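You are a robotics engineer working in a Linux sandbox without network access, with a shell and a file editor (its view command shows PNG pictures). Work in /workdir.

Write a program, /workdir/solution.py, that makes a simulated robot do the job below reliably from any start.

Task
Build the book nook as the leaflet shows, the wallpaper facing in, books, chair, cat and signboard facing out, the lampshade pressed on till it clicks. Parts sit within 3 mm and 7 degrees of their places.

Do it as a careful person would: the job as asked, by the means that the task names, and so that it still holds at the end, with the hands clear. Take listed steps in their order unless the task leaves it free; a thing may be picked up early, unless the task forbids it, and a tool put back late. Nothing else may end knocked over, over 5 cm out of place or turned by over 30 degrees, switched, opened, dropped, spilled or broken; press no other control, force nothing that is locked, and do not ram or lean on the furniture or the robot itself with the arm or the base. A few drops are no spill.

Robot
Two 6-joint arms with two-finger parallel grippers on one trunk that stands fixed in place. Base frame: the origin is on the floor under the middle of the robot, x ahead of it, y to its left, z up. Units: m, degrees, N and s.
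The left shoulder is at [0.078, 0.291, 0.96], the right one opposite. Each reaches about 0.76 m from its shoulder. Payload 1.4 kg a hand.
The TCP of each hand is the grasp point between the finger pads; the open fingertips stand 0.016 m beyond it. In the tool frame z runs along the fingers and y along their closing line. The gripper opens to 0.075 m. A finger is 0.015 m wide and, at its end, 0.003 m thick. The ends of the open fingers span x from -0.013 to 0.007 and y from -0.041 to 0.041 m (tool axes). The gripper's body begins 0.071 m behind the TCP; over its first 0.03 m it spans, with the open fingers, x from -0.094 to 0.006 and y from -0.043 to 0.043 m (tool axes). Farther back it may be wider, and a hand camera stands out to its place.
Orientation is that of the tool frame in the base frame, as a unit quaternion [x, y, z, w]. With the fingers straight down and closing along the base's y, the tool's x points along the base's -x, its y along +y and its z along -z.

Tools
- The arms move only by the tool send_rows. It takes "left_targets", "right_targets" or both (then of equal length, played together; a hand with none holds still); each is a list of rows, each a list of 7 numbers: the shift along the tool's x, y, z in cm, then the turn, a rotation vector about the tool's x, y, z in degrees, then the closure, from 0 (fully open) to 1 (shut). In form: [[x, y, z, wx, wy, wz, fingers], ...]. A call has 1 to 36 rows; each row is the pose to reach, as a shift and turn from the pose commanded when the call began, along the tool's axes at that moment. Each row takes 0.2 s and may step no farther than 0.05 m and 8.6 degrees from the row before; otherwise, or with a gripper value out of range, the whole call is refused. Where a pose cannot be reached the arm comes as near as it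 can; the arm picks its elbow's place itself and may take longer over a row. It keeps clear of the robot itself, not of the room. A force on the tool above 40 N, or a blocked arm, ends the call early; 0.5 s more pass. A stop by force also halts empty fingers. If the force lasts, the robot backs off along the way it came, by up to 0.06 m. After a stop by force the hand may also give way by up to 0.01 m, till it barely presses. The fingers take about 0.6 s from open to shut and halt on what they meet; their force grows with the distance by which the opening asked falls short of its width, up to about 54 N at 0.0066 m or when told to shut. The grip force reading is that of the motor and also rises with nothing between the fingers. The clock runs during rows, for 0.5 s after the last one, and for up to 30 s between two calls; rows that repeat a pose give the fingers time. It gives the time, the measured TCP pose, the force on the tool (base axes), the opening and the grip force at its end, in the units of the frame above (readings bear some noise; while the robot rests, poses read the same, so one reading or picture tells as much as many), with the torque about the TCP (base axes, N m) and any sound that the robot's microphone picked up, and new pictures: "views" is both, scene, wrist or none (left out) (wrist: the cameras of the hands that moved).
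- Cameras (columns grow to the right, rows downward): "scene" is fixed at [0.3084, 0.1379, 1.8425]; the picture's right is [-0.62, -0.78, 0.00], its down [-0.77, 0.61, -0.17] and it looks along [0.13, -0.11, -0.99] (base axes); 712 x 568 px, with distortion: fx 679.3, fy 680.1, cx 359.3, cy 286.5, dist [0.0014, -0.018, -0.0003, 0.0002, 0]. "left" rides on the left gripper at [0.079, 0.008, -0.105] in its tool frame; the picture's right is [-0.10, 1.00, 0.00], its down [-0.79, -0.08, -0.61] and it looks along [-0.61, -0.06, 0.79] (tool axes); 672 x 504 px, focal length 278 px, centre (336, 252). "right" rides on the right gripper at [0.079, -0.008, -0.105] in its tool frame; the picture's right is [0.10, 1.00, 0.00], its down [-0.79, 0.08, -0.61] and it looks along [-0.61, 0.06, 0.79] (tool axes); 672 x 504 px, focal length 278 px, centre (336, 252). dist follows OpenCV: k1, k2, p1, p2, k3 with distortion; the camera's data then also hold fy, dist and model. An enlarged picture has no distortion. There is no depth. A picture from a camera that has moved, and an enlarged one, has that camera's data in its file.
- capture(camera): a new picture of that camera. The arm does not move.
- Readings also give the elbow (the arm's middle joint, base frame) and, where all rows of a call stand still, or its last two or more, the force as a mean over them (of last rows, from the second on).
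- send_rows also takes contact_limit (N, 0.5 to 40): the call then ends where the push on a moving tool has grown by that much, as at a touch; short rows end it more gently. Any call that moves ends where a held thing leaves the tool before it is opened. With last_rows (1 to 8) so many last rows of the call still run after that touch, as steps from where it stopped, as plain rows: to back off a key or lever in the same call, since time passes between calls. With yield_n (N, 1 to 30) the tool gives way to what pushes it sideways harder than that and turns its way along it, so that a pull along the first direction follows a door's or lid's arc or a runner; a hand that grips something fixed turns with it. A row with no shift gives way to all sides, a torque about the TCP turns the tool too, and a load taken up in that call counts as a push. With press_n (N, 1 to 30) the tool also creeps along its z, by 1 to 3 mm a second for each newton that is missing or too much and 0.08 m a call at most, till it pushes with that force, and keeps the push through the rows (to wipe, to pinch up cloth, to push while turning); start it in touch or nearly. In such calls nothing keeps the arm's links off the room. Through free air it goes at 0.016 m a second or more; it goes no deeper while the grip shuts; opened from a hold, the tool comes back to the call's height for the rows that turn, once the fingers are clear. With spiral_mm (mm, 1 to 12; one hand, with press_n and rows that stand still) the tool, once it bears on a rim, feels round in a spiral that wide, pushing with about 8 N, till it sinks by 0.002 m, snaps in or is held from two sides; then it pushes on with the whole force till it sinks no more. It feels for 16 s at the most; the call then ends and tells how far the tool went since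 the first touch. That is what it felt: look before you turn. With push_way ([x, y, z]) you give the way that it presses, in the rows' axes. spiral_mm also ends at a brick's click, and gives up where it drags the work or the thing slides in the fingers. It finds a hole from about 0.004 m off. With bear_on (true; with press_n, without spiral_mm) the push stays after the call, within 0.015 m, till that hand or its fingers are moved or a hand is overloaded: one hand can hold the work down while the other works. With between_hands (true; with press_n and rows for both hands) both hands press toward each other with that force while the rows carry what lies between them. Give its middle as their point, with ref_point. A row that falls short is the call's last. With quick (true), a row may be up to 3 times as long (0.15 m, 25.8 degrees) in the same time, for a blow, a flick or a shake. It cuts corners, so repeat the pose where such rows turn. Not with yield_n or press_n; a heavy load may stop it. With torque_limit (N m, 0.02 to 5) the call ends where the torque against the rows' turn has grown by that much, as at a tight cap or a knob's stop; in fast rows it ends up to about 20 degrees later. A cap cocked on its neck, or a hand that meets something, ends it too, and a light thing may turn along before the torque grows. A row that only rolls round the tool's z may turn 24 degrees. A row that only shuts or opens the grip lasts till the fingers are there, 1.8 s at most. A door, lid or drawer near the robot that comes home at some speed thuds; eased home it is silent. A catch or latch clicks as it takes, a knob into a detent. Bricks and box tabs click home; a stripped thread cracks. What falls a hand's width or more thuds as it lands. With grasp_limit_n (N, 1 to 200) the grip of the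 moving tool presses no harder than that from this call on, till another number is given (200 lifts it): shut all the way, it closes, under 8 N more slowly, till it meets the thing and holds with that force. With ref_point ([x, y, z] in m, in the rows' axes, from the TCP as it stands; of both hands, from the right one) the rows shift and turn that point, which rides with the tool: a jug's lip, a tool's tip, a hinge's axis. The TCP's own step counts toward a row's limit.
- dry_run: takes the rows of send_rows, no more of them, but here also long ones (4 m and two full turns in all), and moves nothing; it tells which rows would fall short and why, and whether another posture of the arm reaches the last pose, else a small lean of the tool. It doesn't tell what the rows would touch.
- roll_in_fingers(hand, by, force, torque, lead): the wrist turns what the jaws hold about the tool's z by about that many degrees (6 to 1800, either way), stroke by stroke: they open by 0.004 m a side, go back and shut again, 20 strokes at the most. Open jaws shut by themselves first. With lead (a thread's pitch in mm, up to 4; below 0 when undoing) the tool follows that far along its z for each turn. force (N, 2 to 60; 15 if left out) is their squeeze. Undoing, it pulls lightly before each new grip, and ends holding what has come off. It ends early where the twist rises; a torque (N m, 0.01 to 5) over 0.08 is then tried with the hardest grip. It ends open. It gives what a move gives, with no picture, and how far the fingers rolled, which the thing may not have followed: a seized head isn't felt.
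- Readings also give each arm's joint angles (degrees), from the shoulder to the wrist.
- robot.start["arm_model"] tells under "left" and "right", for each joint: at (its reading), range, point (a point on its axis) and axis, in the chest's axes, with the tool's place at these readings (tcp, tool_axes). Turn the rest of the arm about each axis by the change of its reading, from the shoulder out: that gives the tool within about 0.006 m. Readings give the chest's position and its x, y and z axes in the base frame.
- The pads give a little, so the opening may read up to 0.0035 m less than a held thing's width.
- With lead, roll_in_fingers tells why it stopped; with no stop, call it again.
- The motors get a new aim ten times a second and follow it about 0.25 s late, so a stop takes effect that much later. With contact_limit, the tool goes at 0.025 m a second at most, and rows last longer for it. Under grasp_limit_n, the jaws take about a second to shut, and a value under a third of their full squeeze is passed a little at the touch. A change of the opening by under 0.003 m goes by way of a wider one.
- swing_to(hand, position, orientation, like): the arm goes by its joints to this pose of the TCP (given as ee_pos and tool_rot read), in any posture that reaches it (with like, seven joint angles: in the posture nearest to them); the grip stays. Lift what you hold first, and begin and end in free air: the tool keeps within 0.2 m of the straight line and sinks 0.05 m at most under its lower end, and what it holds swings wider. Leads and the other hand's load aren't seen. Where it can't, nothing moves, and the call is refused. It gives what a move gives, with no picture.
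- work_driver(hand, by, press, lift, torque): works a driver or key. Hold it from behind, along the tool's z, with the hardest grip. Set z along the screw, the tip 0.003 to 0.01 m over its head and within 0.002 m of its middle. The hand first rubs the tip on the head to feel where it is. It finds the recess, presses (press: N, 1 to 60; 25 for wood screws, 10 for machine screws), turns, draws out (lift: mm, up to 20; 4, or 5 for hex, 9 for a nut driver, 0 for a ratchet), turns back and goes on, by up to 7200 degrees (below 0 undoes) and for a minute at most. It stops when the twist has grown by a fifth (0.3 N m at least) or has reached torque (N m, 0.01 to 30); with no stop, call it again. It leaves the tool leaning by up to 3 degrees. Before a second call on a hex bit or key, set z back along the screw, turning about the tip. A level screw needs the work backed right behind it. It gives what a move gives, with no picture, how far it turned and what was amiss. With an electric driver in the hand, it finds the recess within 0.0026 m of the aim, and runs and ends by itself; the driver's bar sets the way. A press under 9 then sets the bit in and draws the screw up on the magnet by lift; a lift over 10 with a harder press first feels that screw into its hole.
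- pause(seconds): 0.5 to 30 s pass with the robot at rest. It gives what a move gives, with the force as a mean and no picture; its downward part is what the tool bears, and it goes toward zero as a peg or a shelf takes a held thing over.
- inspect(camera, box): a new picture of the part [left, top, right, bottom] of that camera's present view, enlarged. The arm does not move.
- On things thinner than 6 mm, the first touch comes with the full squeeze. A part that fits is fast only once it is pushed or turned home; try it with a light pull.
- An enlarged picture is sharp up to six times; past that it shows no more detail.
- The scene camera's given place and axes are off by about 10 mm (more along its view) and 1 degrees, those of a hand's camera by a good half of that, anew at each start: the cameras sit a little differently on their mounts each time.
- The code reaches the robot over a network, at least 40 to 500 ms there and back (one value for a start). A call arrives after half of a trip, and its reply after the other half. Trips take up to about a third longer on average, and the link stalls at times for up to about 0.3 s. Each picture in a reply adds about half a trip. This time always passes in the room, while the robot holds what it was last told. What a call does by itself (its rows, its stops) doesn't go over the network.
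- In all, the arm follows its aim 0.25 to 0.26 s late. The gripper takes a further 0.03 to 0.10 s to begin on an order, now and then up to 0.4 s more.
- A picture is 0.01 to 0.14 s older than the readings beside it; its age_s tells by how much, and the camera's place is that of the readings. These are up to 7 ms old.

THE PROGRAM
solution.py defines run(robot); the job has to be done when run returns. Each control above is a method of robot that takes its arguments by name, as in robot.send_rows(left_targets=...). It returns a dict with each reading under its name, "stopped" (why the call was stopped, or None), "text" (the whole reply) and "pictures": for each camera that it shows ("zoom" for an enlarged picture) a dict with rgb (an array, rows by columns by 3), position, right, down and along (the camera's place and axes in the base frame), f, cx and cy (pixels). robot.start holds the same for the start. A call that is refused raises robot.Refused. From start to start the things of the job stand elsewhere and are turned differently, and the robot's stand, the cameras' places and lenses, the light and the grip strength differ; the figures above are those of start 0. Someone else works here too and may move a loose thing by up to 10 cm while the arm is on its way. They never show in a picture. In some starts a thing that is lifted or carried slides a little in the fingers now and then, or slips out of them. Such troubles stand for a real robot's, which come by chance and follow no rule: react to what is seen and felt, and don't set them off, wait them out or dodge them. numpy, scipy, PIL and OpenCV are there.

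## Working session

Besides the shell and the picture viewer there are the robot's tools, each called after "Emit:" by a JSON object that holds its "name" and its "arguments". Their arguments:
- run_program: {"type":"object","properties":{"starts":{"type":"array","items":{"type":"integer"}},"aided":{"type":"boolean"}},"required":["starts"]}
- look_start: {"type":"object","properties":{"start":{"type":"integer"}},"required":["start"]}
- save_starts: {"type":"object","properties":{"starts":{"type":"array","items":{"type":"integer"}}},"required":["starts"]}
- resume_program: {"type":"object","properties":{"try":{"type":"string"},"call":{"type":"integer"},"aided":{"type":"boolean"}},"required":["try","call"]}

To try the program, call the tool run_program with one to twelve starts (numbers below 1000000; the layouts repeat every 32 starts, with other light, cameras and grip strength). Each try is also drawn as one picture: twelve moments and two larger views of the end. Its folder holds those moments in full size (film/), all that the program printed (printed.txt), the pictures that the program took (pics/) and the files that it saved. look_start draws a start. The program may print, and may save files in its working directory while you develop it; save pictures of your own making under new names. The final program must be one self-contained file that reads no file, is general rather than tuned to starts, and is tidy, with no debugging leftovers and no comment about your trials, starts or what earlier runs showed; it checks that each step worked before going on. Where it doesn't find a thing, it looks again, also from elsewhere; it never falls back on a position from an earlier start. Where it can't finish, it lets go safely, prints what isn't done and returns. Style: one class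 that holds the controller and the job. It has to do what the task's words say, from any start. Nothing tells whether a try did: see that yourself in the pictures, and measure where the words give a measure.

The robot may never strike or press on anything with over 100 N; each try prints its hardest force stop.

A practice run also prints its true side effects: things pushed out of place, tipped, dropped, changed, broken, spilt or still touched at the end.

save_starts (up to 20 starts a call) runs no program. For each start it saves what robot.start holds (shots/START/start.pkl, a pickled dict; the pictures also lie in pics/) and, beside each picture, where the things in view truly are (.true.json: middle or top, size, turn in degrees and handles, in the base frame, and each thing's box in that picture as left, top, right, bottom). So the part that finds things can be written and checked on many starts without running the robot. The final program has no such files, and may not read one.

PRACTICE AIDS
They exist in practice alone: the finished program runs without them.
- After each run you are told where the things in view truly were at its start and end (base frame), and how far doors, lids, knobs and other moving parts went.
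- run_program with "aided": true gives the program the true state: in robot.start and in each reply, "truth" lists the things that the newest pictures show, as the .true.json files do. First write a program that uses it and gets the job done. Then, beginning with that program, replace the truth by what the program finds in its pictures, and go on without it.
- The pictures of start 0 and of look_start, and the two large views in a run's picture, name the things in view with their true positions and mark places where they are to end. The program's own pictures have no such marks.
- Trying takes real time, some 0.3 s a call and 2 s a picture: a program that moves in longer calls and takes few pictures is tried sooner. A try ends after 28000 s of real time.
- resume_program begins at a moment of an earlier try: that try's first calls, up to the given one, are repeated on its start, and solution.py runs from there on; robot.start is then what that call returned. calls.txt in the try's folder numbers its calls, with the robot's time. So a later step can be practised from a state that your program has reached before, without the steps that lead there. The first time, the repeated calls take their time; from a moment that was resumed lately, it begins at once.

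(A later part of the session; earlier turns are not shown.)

```bash
cd /workdir && ls && wc -l src/*.py exp/*.py && cat mk.sh && ls runs/013_start36 runs/013_start37 && cat runs/013_start36/log.txt | head -150
```

```text
__pycache__
exp
mk.sh
pics
runs
shots
solution.py
src
start0
tmp
   239 src/arm.py
   116 src/belief.py
   169 src/eyes.py
    79 src/geom.py
   652 src/job.py
   257 src/kit.py
   212 src/room.py
   294 src/vision.py
    87 exp/dbg.py
    39 exp/e2.py
    62 exp/e3.py
    23 exp/e4.py
    33 exp/e5.py
    16 exp/e6.py
    40 exp/e7.py
    11 exp/e8.py
     9 exp/e9.py
    81 exp/kin.py
    88 exp/par.py
  2507 total
#!/bin/bash
cat src/geom.py src/vision.py src/kit.py src/belief.py src/arm.py $(ls src/room.py src/eyes.py src/plan.py src/job.py 2>/dev/null) $(for e in "$@"; do echo exp/$e.py; done) > solution.py; python3 -m py_compile solution.py; date
runs/013_start36:
calls.txt
end.pkl
film
film.png
fits.pkl
log.txt
p002.jpg
p003.jpg
p004.jpg
p005.jpg
p006.jpg
p007.jpg
p008.jpg
p009.jpg
p010.jpg
p011.jpg
p012.jpg
p013.jpg
p014.jpg
p015.jpg
p016.jpg
p017.jpg
p018.jpg
p019.jpg
p020.jpg
p021.jpg
p022.jpg
p024.jpg
p025.jpg
p026.jpg
p027.jpg
p028.jpg
p032.jpg
p033.jpg
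p034.jpg
p036.jpg
p037.jpg
p038.jpg
p039.jpg
p040.jpg
p041.jpg
p042.jpg
p043.jpg
p044.jpg
p045.jpg
p046.jpg
p047.jpg
p048.jpg
p049.jpg
p050.jpg
p051.jpg
p052.jpg
p053.jpg
p054.jpg
p055.jpg
p056.jpg
p057.jpg
p058.jpg
p060.jpg
p061.jpg
p062.jpg
p064.jpg
p066.jpg
p067.jpg
p068.jpg
p069.jpg
p070.jpg
p072.jpg
p073.jpg
p074.jpg
p075.jpg
p076.jpg
p077.jpg
p078.jpg
p079.jpg
p080.jpg
p081.jpg
p082.jpg
p083.jpg
p084.jpg
p085.jpg
p086.jpg
p087.jpg
p088.jpg
p089.jpg
p090.jpg
p091.jpg
p092.jpg
p093.jpg
p094.jpg
p096.jpg
p097.jpg
p098.jpg
p099.jpg
p106.jpg
pics
printed.txt
solution.py

runs/013_start37:
calls.txt
end.pkl
film
film.png
fits.pkl
log.txt
p002.jpg
p003.jpg
p004.jpg
p005.jpg
p006.jpg
p007.jpg
p008.jpg
p009.jpg
p010.jpg
p011.jpg
p012.jpg
p013.jpg
p014.jpg
p015.jpg
p016.jpg
p017.jpg
p018.jpg
p019.jpg
p020.jpg
p021.jpg
p022.jpg
p023.jpg
p024.jpg
p026.jpg
p027.jpg
p028.jpg
p029.jpg
p030.jpg
p032.jpg
p033.jpg
p034.jpg
p035.jpg
p036.jpg
p039.jpg
p040.jpg
p041.jpg
p042.jpg
p043.jpg
pics
printed.txt
s0054.pkl
s0056.pkl
s0058.pkl
s0062.pkl
s0064.pkl
solution.py
> survey t13 c4 cpu2
      fit p2 s floor 0.90 n428 d [  9.7  -3.6   4.2  -0.1   0.2 -11.6] sd [19.3  6.8 17.3  1.   0.9  3.7] 0.2s
      fit p2 s floor 0.43 n424 d [ -9.2   3.5   3.6   0.1  -0.3 -11.5] sd [19.   6.8 17.   1.   0.9  3.7] 0.2s
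    recognise floor 1.5 [515.8  70.  755.  108.4]
      fit p2 s floor 0.90 n428 d [ 4.3 -0.1  4.2 -0.1  0.2 -0. ] sd [18.9  5.4 16.6  1.   0.9  3.7] 0.2s
      fit p3 s wall rack 0.12 n244 d [-9.1 -7.2 -0.2  0.   0.  13.6] sd [6.  5.7 1.6 0.2 0.2 3.8] 0.2s
      fit p3 s wall rack 0.10 n237 d [ 8.6 16.1 -0.2 -0.  -0.   5.2] sd [6.  5.7 1.6 0.2 0.2 3.8] 0.2s
    recognise wall rack 0.488 [493.7 293.3 755.   86.9]
      fit p4 s wall rack 0.25 n226 d [11.1 -3.5  0.4  0.   0.   2.3] sd [5.3 6.1 1.7 0.2 0.2 3.8] 0.2s
      fit p4 s wall rack 0.17 n229 d [-8.6 -4.1 -0.1 -0.   0.  -0. ] sd [5.3 6.1 1.7 0.2 0.2 3.8] 0.2s
    recognise wall rack 0.497 [425.2 338.  755.   -4.4]
      fit p5 s wall rack 0.29 n188 d [ 0.5 -7.6 -1.7 -0.1 -0.1 -7.7] sd [6.9 5.2 1.5 0.2 0.2 3.8] 0.2s
      fit p5 s wall rack 0.32 n194 d [ 2.   7.2 -2.8  0.1  0.2 -7.6] sd [6.9 5.2 1.5 0.2 0.2 3.8] 0.2s
    recognise wall rack 0.67 [524.7 233.1 755.  105.8]
      fit p6 s leaflet 0.91 n426 d [-34.1  13.9   1.    0.    0.3   3.7] sd [14.7 12.4  1.2  0.2  0.2  2.7] 0.2s
    recognise leaflet 1.24 [660.9   1.3 740.  -96.3]
      fit p6 s leaflet 0.77 n431 d [-18.7  -9.9   3.3   0.7   0.    1.5] sd [14.7 12.2  1.2  0.2  0.2  2.7] 0.2s
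      fit p7 s small rack 1.00 n261 d [-0.7 -1.7 -0.6  0.   0.1 -1.1] sd [8.4 7.2 1.  0.1 0.1 3.1] 0.2s
      fit p7 s small rack 1.00 n261 d [-0.7  1.   2.1 -0.2  0.1 -0.9] sd [8.4 7.2 1.  0.1 0.1 3.1] 0.2s
    recognise small rack 1.6 [362.  331.7 755.  -94.2]
      fit p7 s small rack 1.00 n262 d [ 1.1  1.  -2.5  0.1 -0.3  0.1] sd [8.4 7.2 1.  0.1 0.1 3.1] 0.1s
      fit p8 s back beam 0.99 n211 d [ 3.3 -0.6  0.3  0.1  0.   0.1] sd [7.4 5.4 0.7 0.1 0.1 3.7] 0.2s
    recognise back beam 1.59 [275.1 107.4 740.   90.1]
      fit p8 s back beam 0.99 n211 d [ 0.29 -0.01  0.31  0.06  0.03  0.  ] sd [7.3 5.4 0.7 0.1 0.1 3.7] 0.2s
      fit p9 s front beam 1.00 n380 d [3.9 1.1 0.7 0.1 0.1 0.1] sd [7.2 5.7 0.6 0.1 0.1 3.7] 0.3s
    recognise front beam 1.6 [359.4  94.8 740.   73.4]
      fit p9 s front beam 1.00 n380 d [ 0.6  0.2  0.7  0.1  0.1 -0. ] sd [7.2 5.7 0.6 0.1 0.1 3.7] 0.2s
      fit p10 s armchair 0.44 n186 d [-4.  -5.4  0.1  0.  -0.   6.6] sd [4.3 4.  0.6 0.1 0.1 8.5] 0.2s
      fit p10 s armchair 0.91 n212 d [-3.3  2.1 -1.1 -0.  -0.1 12.8] sd [4.  4.3 0.6 0.1 0.1 8.5] 0.2s
      fit p10 s armchair 0.48 n206 d [ 4.7  0.3 -0.  -0.  -0.  12.4] sd [4.3 4.  0.6 0.1 0.1 8.5] 0.2s
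      fit p10 s armchair 0.65 n176 d [ 2.6 -0.2  0.2  0.   0.  13. ] sd [4.  4.3 0.6 0.1 0.1 8.5] 0.2s
    recognise armchair 1.48 [ 395.1 -287.5  740.   157.8]
      fit p10 s armchair 0.92 n209 d [-0.7  1.3 -1.  -0.  -0.1  0. ] sd [3.5 4.8 0.6 0.1 0.1 8.5] 0.2s
      fit p11 s blue shelf 0.95 n248 d [-3.9 -2.8 -0.  -0.1 -0.  -3.3] sd [4.3 4.7 0.6 0.1 0.1 6.9] 0.2s
    recognise blue shelf 1.53 [ 478.8 -258.4  740.  -133.3]
      fit p11 s blue shelf 0.95 n248 d [ 0.03  0.04 -0.04 -0.13 -0.03 -0.  ] sd [4.2 4.8 0.6 0.1 0.1 6.9] 0.2s
      fit p12 s green shelf 0.95 n275 d [-0.4 -2.2  0.7 -0.1 -0.1 -0.9] sd [3.1 5.2 0.6 0.1 0.1 6.9] 0.2s
    recognise green shelf 1.55 [ 285.7 -175.7  740.   179.1]
      fit p12 s green shelf 0.95 n275 d [-0.  -0.9  0.7 -0.1 -0.1 -0. ] sd [3.1 5.2 0.6 0.1 0.1 6.9] 0.2s
      fit p13 s red shelf 0.96 n289 d [-6.  -1.1  0.3 -0.1 -0.1 -2.8] sd [3.7 4.8 0.5 0.1 0.1 6.9] 0.2s
    recognise red shelf 1.48 [ 433.4 -161.4  740.  -147.8]
      fit p13 s red shelf 0.96 n289 d [-0.14 -0.31  0.26 -0.13 -0.07 -0.02] sd [3.6 4.9 0.5 0.1 0.1 6.9] 0.2s
      fit p14 s table disc 0.99 n98 d [-1.   0.1 -0.3  0.   0.   0. ] sd [2.8 4.7 0.6 0.1 0.1 0.8] 0.1s
    recognise table disc 1.59 [ 546.9 -250.3  740.     0. ]
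      fit p14 s table disc 0.99 n98 d [ 0.09 -0.37 -0.26  0.05  0.04  0.02] sd [2.8 4.7 0.6 0.1 0.1 0.8] 0.1s
      fit p15 s lampshade 1.00 n71 d [-0.6  4.3 -0.5  0.   0.  -0.2] sd [2.7 4.3 0.5 0.1 0.1 0.7] 0.1s
    recognise lampshade 1.6 [ 538.3 -176.7  740.    -0.2]
      fit p15 s lampshade 0.99 n71 d [ 0.2 -0.6 -0.5  0.   0.  -0.1] sd [2.7 4.3 0.5 0.1 0.1 0.7] 0.1s
      fit p16 s teapot 0.65 n100 d [  4.3  -3.5  -0.1  -0.   -0.  -21. ] sd [ 3.5  3.2  0.5  0.1  0.1 11.7] 0.1s
      fit p16 s teapot 0.46 n118 d [  1.9  -4.8  -0.1  -0.   -0.  -25.4] sd [ 2.8  3.9  0.5  0.1  0.1 11.7] 0.1s
      fit p16 s teapot 0.31 n140 d [-0.7 -5.3 -0.   0.   0.  -5.5] sd [ 2.6  4.   0.5  0.1  0.1 11.7] 0.1s
      fit p16 s teapot 0.44 n130 d [-3.3 -4.1 -0.1  0.   0.  15.3] sd [ 3.2  3.5  0.5  0.1  0.1 11.7] 0.1s
      fit p16 s teapot 0.40 n122 d [ -4.9  -1.9  -0.1   0.    0.  -12.9] sd [ 3.9  2.8  0.5  0.1  0.1 11.7] 0.1s
      fit p16 s teapot 0.55 n121 d [-5.2  0.7 -0.1  0.   0.  13.4] sd [ 4.   2.6  0.5  0.1  0.1 11.7] 0.1s
      fit p16 s teapot 0.54 n115 d [ -4.    3.4  -0.1   0.   -0.  -24.2] sd [ 3.5  3.2  0.5  0.1  0.1 11.7] 0.1s
      fit p16 s teapot 0.55 n118 d [ -2.    5.   -0.   -0.   -0.  -46.5] sd [ 2.8  3.9  0.5  0.1  0.1 11.7] 0.1s
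      fit p16 s teapot 0.31 n138 d [ 0.8  5.1 -0.1  0.  -0.   4.9] sd [ 2.6  4.   0.5  0.1  0.1 11.7] 0.1s
      fit p16 s teapot 0.51 n108 d [ 3.3  4.1 -0.1 -0.  -0.  16.1] sd [ 3.2  3.5  0.5  0.1  0.1 11.7] 0.1s
      fit p16 s teapot 0.47 n115 d [  5.3   2.    0.    0.    0.  -13.4] sd [ 3.9  2.8  0.5  0.1  0.1 11.7] 0.1s
      fit p16 s teapot 0.64 n102 d [ 5.5 -0.7 -0.1  0.  -0.   9. ] sd [ 4.   2.6  0.5  0.1  0.1 11.7] 0.1s
    recognise teapot 1.23 [472.3 -70.5 740.  119. ]
      fit p16 s teapot 0.65 n97 d [ 0.1  0.1 -0.1  0.  -0.  -1.1] sd [ 3.9  2.7  0.5  0.1  0.1 11.7] 0.1s
      fit p17 s pot plant 0.81 n105 d [0.  3.1 0.3 0.  0.  0.1] sd [2.5 3.9 0.5 0.1 0.1 0.7] 0.1s
    recognise pot plant 1.34 [381.9 -91.3 740.    0.1]
      fit p17 s pot plant 0.80 n105 d [-0.04  0.34  0.27  0.03  0.02  0.09] sd [2.5 3.9 0.5 0.1 0.1 0.7] 0.0s
      fit p18 s lamp stand 0.87 n163 d [ 0.8  3.6  0.6  0.1  0.2 -0. ] sd [3.3 5.3 0.5 0.1 0.1 0.7] 0.1s
    recognise lamp stand 1.17 [ 337.9 -113.6  740.    -0. ]
      fit p18 s lamp stand 0.86 n164 d [-0.   0.8  0.6  0.1  0.2 -0. ] sd [3.3 5.3 0.5 0.1 0.1 0.7] 0.1s
      fit p19 s table leg 0.17 n150 d [ 4.7  2.3  0.  -0.   0.  -0. ] sd [2.7 3.3 0.6 0.1 0.1 0.7] 0.1s
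    recognise table leg 0.45 [498.5 192.3 740.   -0. ]
      fit p20 s table leg 0.19 n147 d [ 3.1  1.6 -0.  -0.  -0.  -0. ] sd [2.7 3.3 0.6 0.1 0.1 0.7] 0.1s
    recognise table leg 0.485 [497.9 183.7 740.   -0. ]
      fit p21 s table leg 0.96 n117 d [-0.4  3.  -0.2  0.   0.  -0.1] sd [2.7 4.2 0.5 0.1 0.1 0.6] 0.1s
    recognise table leg 1.5 [ 550.7 -130.9  740.    -0.1]
      fit p21 s table leg 0.96 n117 d [ 0.07 -0.26 -0.21  0.02  0.02 -0.07] sd [2.7 4.2 0.5 0.1 0.1 0.6] 0.1s
> calibrate left t13 c25 cpu38
      fit p22 l floor 0.82 n300 d [-1.3 12.   0.3  1.1  0.9 -1. ] sd [ 5.4 11.7  8.9  1.4  2.3  2. ] 0.2s
      fit p24 l floor 0.95 n445 d [ 9.3 -2.1 -1.8 -0.6 -0.2 -0.5] sd [3.5 4.8 5.  0.6 0.5 0.6] 0.2s
      fit p25 l floor 0.92 n443 d [-6.4 -3.6  8.2 -1.   1.2  0.3] sd [3.2 2.8 3.6 0.6 0.5 0.5] 0.2s
      fit p26 l floor 0.83 n428 d [ 1.2 -0.5 -3.4 -0.4 -0.2 -0.1] sd [2.3 2.6 2.3 0.4 0.4 0.2] 0.2s
      fit p27 l floor 0.98 n447 d [-0.1  2.5 -0.6  0.3  0.1 -0.3] sd [2.2 1.9 1.6 0.3 0.3 0.3] 0.2s
> calibrate right t79 c36 cpu42
      fit p28 r floor 0.07 n373 d [ 11.9  18.8 -40.5   3.5   2.    2.8] sd [ 8.7  8.5 18.1  1.9  1.6  2.1] 0.2s
      fit p32 r floor 0.25 n344 d [ 5.1  0.9 -6.1  0.7  3.3  3.3] sd [6.4 5.4 5.9 1.1 2.  1.4] 0.2s
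      fit p33 r floor 0.20 n348 d [ 2.7 -9.  -2.6 -0.8  0.9  2.6] sd [4.9 4.5 7.6 0.9 1.3 1.1] 0.2s
      fit p34 s floor 0.91 n445 d [-0.22 -0.22 -0.21  0.11 -0.14 -0.02] sd [3.1 3.  0.5 0.1 0.1 1. ] 0.2s
> survey t134 c52 cpu55
      fit p36 s floor 0.44 n431 d [-2.9 -4.2  3.7  0.1 -0.3 -1.5] sd [19.5  5.4 17.3  1.   0.9  3.7] 0.2s
      fit p36 s floor 0.90 n434 d [ 3.4  4.2  4.2 -0.1  0.2 -1.6] sd [19.2  5.4 16.9  1.   0.9  3.7] 0.2s
    recognise floor 1.5 [515.8  70.  755.  108.4]
      fit p36 s floor 0.90 n434 d [ 4.4 -0.1  4.2 -0.1  0.2  0. ] sd [18.9  5.4 16.7  1.   0.9  3.7] 0.2s
      fit p37 s wall rack 0.09 n243 d [-7.4 -0.5  0.3  0.  -0.   9.2] sd [6.  5.7 1.6 0.2 0.2 3.8] 0.2s
      fit p37 s wall rack 0.10 n238 d [ 6.9 16.3  0.  -0.   0.   4.2] sd [6.  5.7 1.6 0.2 0.2 3.8] 0.2s
    recognise wall rack 0.44 [487.9 296.6 755.   82.5]
      fit p38 s wall rack 0.16 n226 d [ 8.3  4.6 -0.4 -0.  -0.   0.2] sd [5.3 6.1 1.6 0.2 0.2 3.8] 0.2s
      fit p38 s wall rack 0.16 n227 d [-8.8 -0.2  0.5 -0.   0.   0. ] sd [5.3 6.1 1.6 0.2 0.2 3.8] 0.2s
    recognise wall rack 0.469 [423.2 346.8 755.   -6.5]
      fit p39 s wall rack 0.29 n177 d [19.3 -7.8 -2.4 -0.1 -0.1 -0.6] sd [7.  5.2 1.4 0.2 0.2 3.8] 0.1s
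      fit p39 s wall rack 0.30 n181 d [-19.5   7.9  -2.6   0.1   0.2  -0.7] sd [7.  5.2 1.4 0.2 0.2 3.8] 0.1s
    recognise wall rack 0.539 [537.7 187.7 755.  106. ]
      fit p40 s leaflet 0.76 n417 d [-0.8 -0.1  3.5  0.6  0.  -1.5] sd [14.7 11.8  1.2  0.2  0.2  2.7] 0.2s
    recognise leaflet 1.12 [654.7  17.5 740.  -94.8]
      fit p41 s leaflet 0.48 n232 d [16.8 26.2  0.4 -0.1 -0.   0.1] sd [14.3 13.7  1.4  0.2  0.2  2.7] 0.1s
    recognise leaflet 0.801 [803.5  37.7 740.   83.4]
      fit p42 s leaflet 0.55 n410 d [-6.8 18.2  0.3  0.   0.1 -9.7] sd [17.2 11.1  1.1  0.2  0.2  2.7] 0.3s
    recognise leaflet 0.885 [ 642.3 -162.8  740.   -96.4]
      fit p40 s leaflet 0.97 n417 d [ 4.8  6.9  1.3  0.1  0.2 -1.6] sd [14.6 12.   1.2  0.2  0.2  2.7] 0.3s
      fit p43 s small rack 0.96 n251 d [ 3.5 -0.8 -0.9  0.1 -0.  -0.9] sd [8.4 7.2 0.9 0.1 0.1 3.1] 0.2s
      fit p43 s small rack 0.96 n251 d [-3.4  0.8 -0.7 -0.   0.  -0.9] sd [8.4 7.2 0.9 0.1 0.1 3.1] 0.1s
    recognise small rack 1.56 [367.7 330.2 755.   85.8]
      fit p43 s small rack 0.97 n252 d [ 0.16  0.2   0.42  0.02 -0.09  0.03] sd [8.4 7.3 0.9 0.1 0.1 3.1] 0.1s
      fit p44 s back beam 1.00 n380 d [ 3.1 -0.   0.3  0.   0.  -0. ] sd [7.2 5.7 0.7 0.1 0.1 3.7] 0.2s
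    recognise back beam 1.6 [364.6  90.8 740.   73.3]
      fit p44 s back beam 1.00 n380 d [0.31 0.12 0.35 0.05 0.04 0.  ] sd [7.2 5.7 0.7 0.1 0.1 3.7] 0.1s
      fit p45 s front beam 0.99 n211 d [ 3.1 -1.6  0.1  0.   0.1 -0.1] sd [7.4 5.4 0.7 0.1 0.1 3.7] 0.1s
    recognise front beam 1.59 [281.5 104.7 740.   89.9]
      fit p45 s front beam 0.99 n211 d [0.08 0.   0.09 0.03 0.06 0.01] sd [7.4 5.4 0.7 0.1 0.1 3.7] 0.1s
      fit p46 s armchair 0.45 n184 d [-4.3 -4.3  0.1  0.   0.  -5.8] sd [4.7 3.6 0.6 0.1 0.1 8.5] 0.1s
      fit p46 s armchair 0.92 n210 d [-2.5  1.9 -0.9 -0.   0.   2.3] sd [3.6 4.7 0.6 0.1 0.1 8.5] 0.2s
      fit p46 s armchair 0.49 n206 d [ 4.  -0.7 -0.2  0.  -0.   2.5] sd [4.7 3.6 0.6 0.1 0.1 8.5] 0.1s
      fit p46 s armchair 0.69 n176 d [ 2.2 -0.   0.3 -0.   0.   2.1] sd [3.6 4.7 0.6 0.1 0.1 8.5] 0.1s
    recognise armchair 1.49 [ 398.8 -294.3  740.   157.3]
      fit p46 s armchair 0.93 n210 d [-0.7  1.2 -0.9 -0.   0.  -0. ] sd [3.5 4.8 0.6 0.1 0.1 8.5] 0.2s
      fit p47 s blue shelf 0.95 n249 d [ 1.1 -0.1 -0.  -0.   0.  11.5] sd [3.7 5.3 0.5 0.1 0.1 6.9] 0.2s
    recognise blue shelf 1.52 [ 483.  -266.3  740.  -133.5]
      fit p47 s blue shelf 0.95 n249 d [-0.01 -0.01  0.01 -0.04  0.02  0.01] sd [4.2 4.9 0.5 0.1 0.1 6.9] 0.1s
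      fit p48 s green shelf 0.96 n277 d [-0.1 -1.8  0.3 -0.  -0.  -1.7] sd [3.1 5.3 0.6 0.1 0.1 6.9] 0.1s
    recognise green shelf 1.56 [ 290.  -179.5  740.   178.3]
      fit p48 s green shelf 0.96 n277 d [ 0.   -0.37  0.28 -0.04 -0.02  0.  ] sd [3.1 5.3 0.6 0.1 0.1 6.9] 0.1s
      fit p49 s red shelf 0.94 n291 d [ 5.6 -1.5  0.2 -0.  -0.  -3.1] sd [3.6 4.9 0.5 0.1 0.1 6.9] 0.2s
    recognise red shelf 1.46 [ 437.6 -167.2  740.  -148.1]
      fit p49 s red shelf 0.94 n291 d [-0.09 -0.21  0.17 -0.04 -0.02 -0.01] sd [3.5 5.  0.5 0.1 0.1 6.9] 0.2s
      fit p50 s table disc 0.98 n96 d [ 2.4  6.   0.  -0.   0.  -0.1] sd [2.9 4.8 0.5 0.1 0.1 0.8] 0.1s
    recognise table disc 1.57 [ 551.6 -258.2  740.    -0.1]
      fit p50 s table disc 0.98 n96 d [-0.    0.02  0.   -0.01  0.   -0.07] sd [2.9 4.8 0.5 0.1 0.1 0.8] 0.1s
      fit p51 s lampshade 0.99 n72 d [-1.5  5.7 -0.4  0.  -0.  -0. ] sd [2.7 4.3 0.5 0.1 0.1 0.7] 0.1s
    recognise lampshade 1.59 [ 543.2 -183.5  740.    -0. ]
      fit p51 s lampshade 0.99 n72 d [ 0.1 -0.5 -0.4  0.  -0.  -0.1] sd [2.7 4.3 0.5 0.1 0.1 0.7] 0.1s
      fit p52 s teapot 0.67 n96 d [ 4.7 -0.9 -0.1  0.  -0.   3.9] sd [ 4.   2.6  0.5  0.1  0.1 11.7] 0.1s
      fit p52 s teapot 0.66 n96 d [  3.7  -3.4  -0.1  -0.   -0.  -27.3] sd [ 3.4  3.3  0.5  0.1  0.1 11.7] 0.1s
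      fit p52 s teapot 0.29 n142 d [ 1.5 -4.5 -0.1  0.  -0.   8.7] sd [ 2.7  3.9  0.5  0.1  0.1 11.7] 0.1s
      fit p52 s teapot 0.44 n130 d [-1.  -4.9 -0.   0.  -0.  41.1] sd [ 2.6  4.   0.5  0.1  0.1 11.7] 0.1s
      fit p52 s teapot 0.39 n126 d [-3.1 -3.5 -0.1  0.   0.  14. ] sd [ 3.3  3.4  0.5  0.1  0.1 11.7] 0.1s
      fit p52 s teapot 0.43 n129 d [ -4.7  -1.5  -0.   -0.   -0.  -18.3] sd [ 3.9  2.7  0.5  0.1  0.1 11.7] 0.1s
      fit p52 s teapot 0.57 n119 d [-5.1  0.7  0.   0.  -0.   6.7] sd [ 4.   2.6  0.5  0.1  0.1 11.7] 0.1s
      fit p52 s teapot 0.56 n115 d [ -4.    3.2  -0.    0.   -0.  -24.7] sd [ 3.4  3.3  0.5  0.1  0.1 11.7] 0.1s
      fit p52 s teapot 0.53 n118 d [ -1.6   4.3  -0.1   0.    0.  -45.8] sd [ 2.7  3.9  0.5  0.1  0.1 11.7] 0.1s
      fit p52 s teapot 0.29 n143 d [ 1.   4.6 -0.1  0.  -0.  -0.6] sd [ 2.6  4.   0.5  0.1  0.1 11.7] 0.1s
      fit p52 s teapot 0.45 n112 d [ 3.4  3.7 -0.  -0.   0.  11.3] sd [ 3.3  3.4  0.5  0.1  0.1 11.7] 0.1s
      fit p52 s teapot 0.44 n102 d [  4.8   1.5  -0.    0.    0.  -13.4] sd [ 3.9  2.7  0.5  0.1  0.1 11.7] 0.1s
```

```bash
cd /workdir && cat src/geom.py src/vision.py
```

```text
import functools
import itertools
import math
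from types import SimpleNamespace

import cv2
import numpy as np
from scipy.spatial import ConvexHull
from scipy.spatial.transform import Rotation

RAD = math.pi / 180
MM = 0.001
UP = np.array([0.0, 0.0, 1.0])


def pose(rotation=None, position=(0, 0, 0)):
    T = np.eye(4)
    if rotation is not None:
        T[:3, :3] = rotation
    T[:3, 3] = position
    return T


def shift(x=0.0, y=0.0, z=0.0):
    return pose(None, (x, y, z))


def turn(axis, angle):
    c, s = math.cos(angle), math.sin(angle)
    i, j = (axis + 1) % 3, (axis + 2) % 3
    T = np.eye(4)
    T[i, i], T[i, j], T[j, i], T[j, j] = c, -s, s, c
    return T


def upright(x, y, z, yaw):
    return shift(x, y, z) @ turn(2, yaw)


def inv(T):
    return pose(T[:3, :3].T, -T[:3, :3].T @ T[:3, 3])


def apply(T, points):
    return np.asarray(points) @ T[:3, :3].T + T[:3, 3]


def from_vector(v):
    """Pose from a shift and a rotation vector."""
    return pose(cv2.Rodrigues(np.array(v[3:6], float))[0], v[:3])


def to_vector(T):
    return np.r_[T[:3, 3], Rotation.from_matrix(T[:3, :3]).as_rotvec()]


def blend(A, B, s):
    return A @ from_vector(s * to_vector(inv(A) @ B))


def yaw_of(T):
    return math.atan2(T[1, 0], T[0, 0])


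def tilt_of(T):
    return math.acos(min(1.0, T[2, 2]))


def wrap(angle):
    return (angle + math.pi) % (2 * math.pi) - math.pi


def unit(v):
    return v / np.maximum(np.linalg.norm(v, axis=-1, keepdims=True), 1e-12)


def tool_pose(position, heading, lean):
    """Fingers down and leaning toward the heading; the closing line stays level."""
    return shift(*position) @ turn(2, heading) @ turn(1, math.pi - lean)


# ---------------------------------------------------------------- solids and pictures

UNKNOWN = (math.nan,) * 3


class Solid:
    """A convex piece, given by its corners in mm. Its paint is a colour, or a function of place and normal."""

    def __init__(self, corners, paint, outline=True):
        points = np.array(corners, float) * MM
        hull = ConvexHull(points)
        self.points, self.paint = points[hull.vertices], paint
        self.planes = hull.equations[np.unique(np.round(hull.equations, 5) + 0.0, axis=0, return_index=True)[1]]
        self.centre = (points.min(0) + points.max(0)) / 2
        self.radius = np.linalg.norm(points - self.centre, axis=1).max()
        edges = []
        for face, (tri, others) in enumerate(zip(hull.simplices, hull.neighbors)):
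            for k, other in enumerate(others):
                n, m = hull.equations[face, :3], hull.equations[other, :3]
                if outline and other > face and n @ m < 0.9999:
                    edges.append([points[tri[k - 1]], points[tri[k - 2]], n, m])
        self.edges = np.array(edges).reshape(-1, 4, 3)

    def colours(self, points, normals):
        return self.paint(points / MM, normals) if callable(self.paint) else self.paint


def box(xs, ys, zs, paint, outline=True):
    return Solid([(x, y, z) for x in xs for y in ys for z in zs], paint, outline)


def lathe(profile, paint, at=(0, 0), sides=24, outline=True):
    """A convex solid of revolution through the (radius, height) pairs."""
    a = np.arange(sides) * 2 * math.pi / sides
    grow = 2 / (1 + math.cos(math.pi / sides))
    return Solid([(at[0] + grow * r * c, at[1] + grow * r * s, z)
                  for r, z in profile for c, s in zip(np.cos(a), np.sin(a))], paint, outline)


def rectangle(x, y, width, height):
    return np.array([(-1, -1), (1, -1), (1, 1), (-1, 1), (-1, -1)]) * (width / 2, height / 2) + (x, y)


def ellipse(x, y, a, b):
    t = np.linspace(0, 2 * math.pi, 65)
    return np.c_[x + a * np.cos(t), y + b * np.sin(t)]


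def marks(lines, axis, level, side):
    """Lines drawn on the face at this level of an axis, which looks to this side, as edges."""
    normal = side * np.eye(3)[axis]
    lines = [np.insert(np.array(line, float), axis, level, axis=1) * MM for line in lines]
    return np.array([[a, b, normal, normal] for line in lines for a, b in zip(line, line[1:])])


class Shape:
    def __init__(self, solids, *drawn):
        self.solids = solids
        self.edges = np.concatenate([s.edges for s in solids] + list(drawn))
        bend = (self.edges[:, 2] * self.edges[:, 3]).sum(1)
        self.crease = (bend < 0.85) | (bend > 0.99999)
        self.points = np.concatenate([s.points for s in solids])
        self.low, self.high = self.points.min(0), self.points.max(0)
        self.corners = np.array([(x, y, z) for x in (self.low[0], self.high[0]) for y in (self.low[1], self.high[1])
                                 for z in (self.low[2], self.high[2])])
        self.centres = np.array([s.centre for s in solids])
        self.radii = np.array([s.radius for s in solids])


def shape_cloud(shape):
    """Points along the edges of a shape, some 5 mm apart."""
    ends = np.concatenate([solid.edges[:, :2] for solid in shape.solids])
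    points = np.concatenate([np.linspace(a, b, int(np.linalg.norm(b - a) / (5 * MM)) + 2) for a, b in ends] + [shape.points])
    return points[np.unique(np.round(points / (4 * MM)), axis=0, return_index=True)[1]]


class Body:
    def __init__(self, shape, at, name=""):
        self.shape, self.pose, self.name = shape, at, name


def cast(eye, rays, bodies, shrink=0.0):
    """Distance, colour and normal of what each ray meets first."""
    depth = np.full(len(rays), np.inf)
    colour, normal = np.full((len(rays), 3), np.nan), np.zeros((len(rays), 3))
    for body in bodies:
        R = body.pose[:3, :3]
        origin, ways = (eye - body.pose[:3, 3]) @ R, rays @ R
        to = body.shape.centres - origin
        near = (to ** 2).sum(1)[:, None] - (to @ ways.T) ** 2 < body.shape.radii[:, None] ** 2
        for k in np.flatnonzero(near.any(1)):
            solid, i = body.shape.solids[k], np.flatnonzero(near[k])
            slope = ways[i] @ solid.planes[:, :3].T
            t = -(solid.planes[:, :3] @ origin + solid.planes[:, 3] + shrink) / np.where(slope == 0, 1e-12, slope)
            entries = np.where(slope < 0, t, -np.inf)
            face, enter = entries.argmax(1), entries.max(1)
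            hit = (enter > 0) & (enter < np.where(slope >= 0, t, np.inf).min(1)) & (enter < depth[i])
            if hit.any():
                i, n = i[hit], solid.planes[face[hit], :3]
                depth[i], normal[i] = enter[hit], n @ R.T
                colour[i] = solid.colours(origin + ways[i] * enter[hit, None], n)
    return depth, colour, normal


def logs(rgb):
    return np.log(np.asarray(rgb, np.float32) + 8)


def chroma(log_rgb):
    return log_rgb[..., ::2] - log_rgb[..., 1:2]


class View:
    """A picture and the pose of its camera (x right, y down, z along the view)."""

    def __init__(self, picture, at=None, balance=(0, 0, 0)):
        self.rgb = picture["rgb"]
        axes = np.array([picture["right"], picture["down"], picture["along"]]).T
        self.given = pose(Rotation.from_matrix(axes).as_matrix(), picture["position"])
        self.pose = self.given if at is None else at
        self.f = np.array([picture["f"], picture.get("fy", picture["f"])])
        self.centre = np.array([picture["cx"], picture["cy"]]) - 0.5
        self.size = np.array(self.rgb.shape[1::-1])
        self.balance = np.array(balance, np.float32)
        self.smooth = cv2.GaussianBlur(self.rgb.astype(np.float32), (0, 0), 0.6)

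    @property
    def eye(self):
        return self.pose[:3, 3]

    def project(self, points):
        c = (points - self.eye) @ self.pose[:3, :3]
        return c[..., :2] / np.maximum(c[..., 2:], 1e-3) * self.f + self.centre

    def rays(self, pixels):
        d = (np.asarray(pixels) - self.centre) / self.f
        return unit(np.concatenate([d, np.ones_like(d[..., :1])], -1)) @ self.pose[:3, :3].T

    def on_level(self, pixels, z):
        rays = self.rays(pixels)
        return self.eye + rays * (z - self.eye[2]) / rays[..., 2:]

    def inside(self, pixels, margin=3):
        return ((pixels > margin) & (pixels < self.size - 1 - margin)).all(-1)

    def sample(self, pixels):
        p = pixels.astype(np.float32)
        return cv2.remap(self.smooth, p[..., 0], p[..., 1], cv2.INTER_LINEAR, borderMode=cv2.BORDER_REPLICATE)


def visible_edges(view, targets, others, most):
    """Points on the edges that the view should show: place, pixel, image normal and the colours on both sides."""
    ends = []
    for body in targets:
        edges = body.shape.edges
        sight = unit(apply(inv(body.pose), view.eye) - edges[:, 0])
        one, two = (sight * edges[:, 2]).sum(1), (sight * edges[:, 3]).sum(1)
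        keep = (one * two < 0) | (body.shape.crease & (np.minimum(one, two) > 0.12))
        ends.append(apply(body.pose, edges[keep, :2]))
    ends = np.concatenate(ends)
    middle = np.maximum((ends.mean(1) - view.eye) @ view.pose[:3, 2], 0.04)
    sight = unit(ends.mean(1) - view.eye)
    length = np.linalg.norm(np.cross(ends[:, 1] - ends[:, 0], sight), axis=1) * view.f[0] / middle
    total = np.cumsum(length)
    s = np.arange(2, total[-1] if len(total) else 0, 4.0)
    k = np.searchsorted(total, s)
    way = ends[k, 1] - ends[k, 0]
    points = ends[k, 1] - way * ((total[k] - s) / length[k])[:, None]
    keep = np.flatnonzero(view.inside(view.project(points)) & ((points - view.eye) @ view.pose[:3, 2] > 0.03))
    keep = keep[np.linspace(0, len(keep) - 1, min(len(keep), most)).astype(int)]
    points, way = points[keep], unit(way[keep])
    bodies = list(targets) + list(others)
    distance = np.linalg.norm(points - view.eye, axis=1)
    keep = cast(view.eye, unit(points - view.eye), bodies, 0.12 * MM)[0] > distance
    points, way, distance = points[keep], way[keep], distance[keep]
    pixels = view.project(points)
    along = unit(view.project(points + way * 1e-5) - pixels)
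    across = along[:, ::-1] * (-1, 1)
    depth, colour, normal = (a.reshape(2, len(points), *a.shape[1:]) for a in cast(
        view.eye, view.rays(np.concatenate([pixels - 2 * across, pixels + 2 * across])), bodies))
    step = 25 * distance / view.f[0]
    same = ((np.nan_to_num(colour[0]) == np.nan_to_num(colour[1])).all(1) & ((normal[0] * normal[1]).sum(1) > 0.9)
            & (np.abs(np.minimum(depth, 9)[0] - np.minimum(depth, 9)[1]) < step))
    keep = ~same & (depth.min(0) > distance - step)
    return points[keep], pixels[keep], across[keep], colour[:, keep]


def edge_candidates(view, pixels, across, colours, reach):
    """Where, across each expected edge, the picture has steps, and how well each fits the expected colours."""
    s = np.arange(-reach - 4, reach + 5)
    line = pixels[:, None] + across[:, None] * s[:, None]
    along = across[:, None, ::-1] * (1, -1)
    rgb = sum(view.sample(line + along * t) for t in (-2.4, -1.2, 0, 1.2, 2.4)) / 5
    level = logs(rgb) + view.balance
    slope = np.linalg.norm(rgb[:, 4:-2] - rgb[:, 2:-4], axis=2)
    before, at, after = slope[:, :-2], slope[:, 1:-1], slope[:, 2:]
    peak = (at >= before) & (at > after) & view.inside(line[:, 4:-4], 1)
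    offset = s[4:-4] + 0.5 * (before - after) / np.minimum(before - 2 * at + after, -1e-6)
    contrast = at / (rgb[:, 4:-4].mean(2) + 40)
    weight = peak * contrast ** 2 / (contrast ** 2 + 0.16 ** 2)
    for seen, wanted in ((level[:, 1:-7], colours[0]), (level[:, 7:-1], colours[1])):
        spread = 0.2 ** 2 + (4 * np.exp(-seen.mean(2))) ** 2
        miss = ((chroma(seen) - chroma(logs(wanted))[:, None]) ** 2).sum(2) / spread
        miss += (np.maximum(np.abs(seen.mean(2) - logs(wanted).mean(1)[:, None]) - 0.6, 0) / 0.35) ** 2
        weight = weight * np.where(np.isnan(miss), 0.7, 0.25 + 0.75 * np.exp(-0.5 * miss))
    best = np.argsort(-weight, axis=1)[:, :2 + reach // 3]
    weight = np.take_along_axis(weight, best, 1)
    return np.where(weight > 0, np.take_along_axis(offset, best, 1), 1e3), weight


class Fit:
    """Lays a body onto the edges in a view. Its riders move with it, the others stay; both may hide it.

    The unknown is a small shift and turn in the body's frame, with the covariance expected beforehand.
    Afterwards: motion (base frame), support (share of the edges that were found) and count (edge points in sight).
    """

    def __init__(self, view, body, covariance, others=(), riders=()):
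        self.view, self.frame, self.moving, self.others = view, body.pose, [body, *riders], list(others)
        self.covariance, self.prior = covariance, np.linalg.inv(covariance)
        self.vector = np.zeros(6)
        self.support, self.count, self.evidence = 0.0, 0, np.zeros((6, 6))

    @property
    def motion(self):
        return self.frame @ from_vector(self.vector) @ inv(self.frame)

    def gather(self, reach):
        view, motion = self.view, self.motion
        body, *riders = [Body(one.shape, motion @ one.pose) for one in self.moving]
        points, pixels, across, colours = visible_edges(view, [body], riders + self.others, 450)
        self.count = len(points)
        if self.count < 12:
            return None
        c = (points - view.eye) @ view.pose[:3, :3]
        g = across * view.f / c[:, 2:]
        g = np.c_[g, -(g * c[:, :2]).sum(1) / c[:, 2]] @ view.pose[:3, :3].T
        rows = np.c_[g, np.cross(points - body.pose[:3, 3], g)] @ np.kron(np.eye(2), self.frame[:3, :3])
        return rows, *edge_candidates(view, pixels, across, colours, reach)

    @staticmethod
    def match(found, step, sigma):
        rows, offsets, weights = found
        return weights * np.exp(-0.5 * ((offsets - (rows @ step)[:, None]) / sigma) ** 2)

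    def descend(self, found, step, sigmas):
        rows, offsets, _ = found
        for sigma in sigmas:
            match = self.match(found, step, sigma)
            total = match.sum(1) + 0.08
            trust = min(1.0, 150 / len(rows)) / max(sigma, 0.7) ** 2
            self.evidence = trust * rows.T @ (rows * (match.sum(1) / total)[:, None])
            pull = trust * rows.T @ ((match * offsets).sum(1) / total)
            step = np.linalg.solve(self.evidence + self.prior, pull - self.prior @ self.vector)
        return step

    def merit(self, found, step, sigma):
        v = self.vector + step
        return 60 * np.log(1 + self.match(found, step, sigma).max(1) / 0.15).mean() - 0.5 * v @ self.prior @ v

    def search(self, reach):
        """Tries the shifts that move the outline by up to so many pixels, and refines the best few."""
        found = self.gather(int(reach * 1.2) + 3)
        if found:
            rows = found[0]
            root = np.linalg.cholesky(self.covariance)
            gain, axes = np.linalg.eigh(root.T @ rows.T @ rows @ root / len(rows))
            axes, gain = root @ axes[:, -3:], np.sqrt(2 * np.maximum(gain[-3:], 1e-9))
            pitch = max(2.0, reach / 7)
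            ticks = [np.arange(-n, n + 1) * pitch / g for g in gain for n in [int(min(reach, 3 * g) / pitch)]]
            ticks[0] = ticks[0][np.abs(ticks[0]) * gain[0] < 3.5 * pitch]
            steps = np.stack(np.meshgrid(*ticks), -1).reshape(-1, 3) @ axes.T
            few = [a[::max(1, len(rows) // 150)] for a in found]
            order = list(np.argsort([-self.merit(few, step, 0.8 * pitch) for step in steps]))
            tried = []
            while order and len(tried) < 5:
                first = steps[order[0]]
                tried.append(self.descend(found, first, np.geomspace(1.2 * pitch, 1.0, 14)))
                order = [k for k in order if np.sqrt(np.mean((few[0] @ (steps[k] - first)) ** 2)) > 1.2 * pitch]
            self.vector = self.vector + max(tried, key=lambda step: self.merit(found, step, 1.2))
        return self.refine()

    def refine(self, rounds=((7, 2.5), (4, 1.2))):
        for reach, sigma in rounds:
            found = self.gather(reach)
            if not found:
                self.support = 0.0
                return self
            step = self.descend(found, np.zeros(6), np.geomspace(sigma, 0.8, 8))
            self.vector = self.vector + step
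            self.support = float(np.minimum(self.match(found, step, 1.0).max(1) / 0.25, 1).mean())
        return self
```

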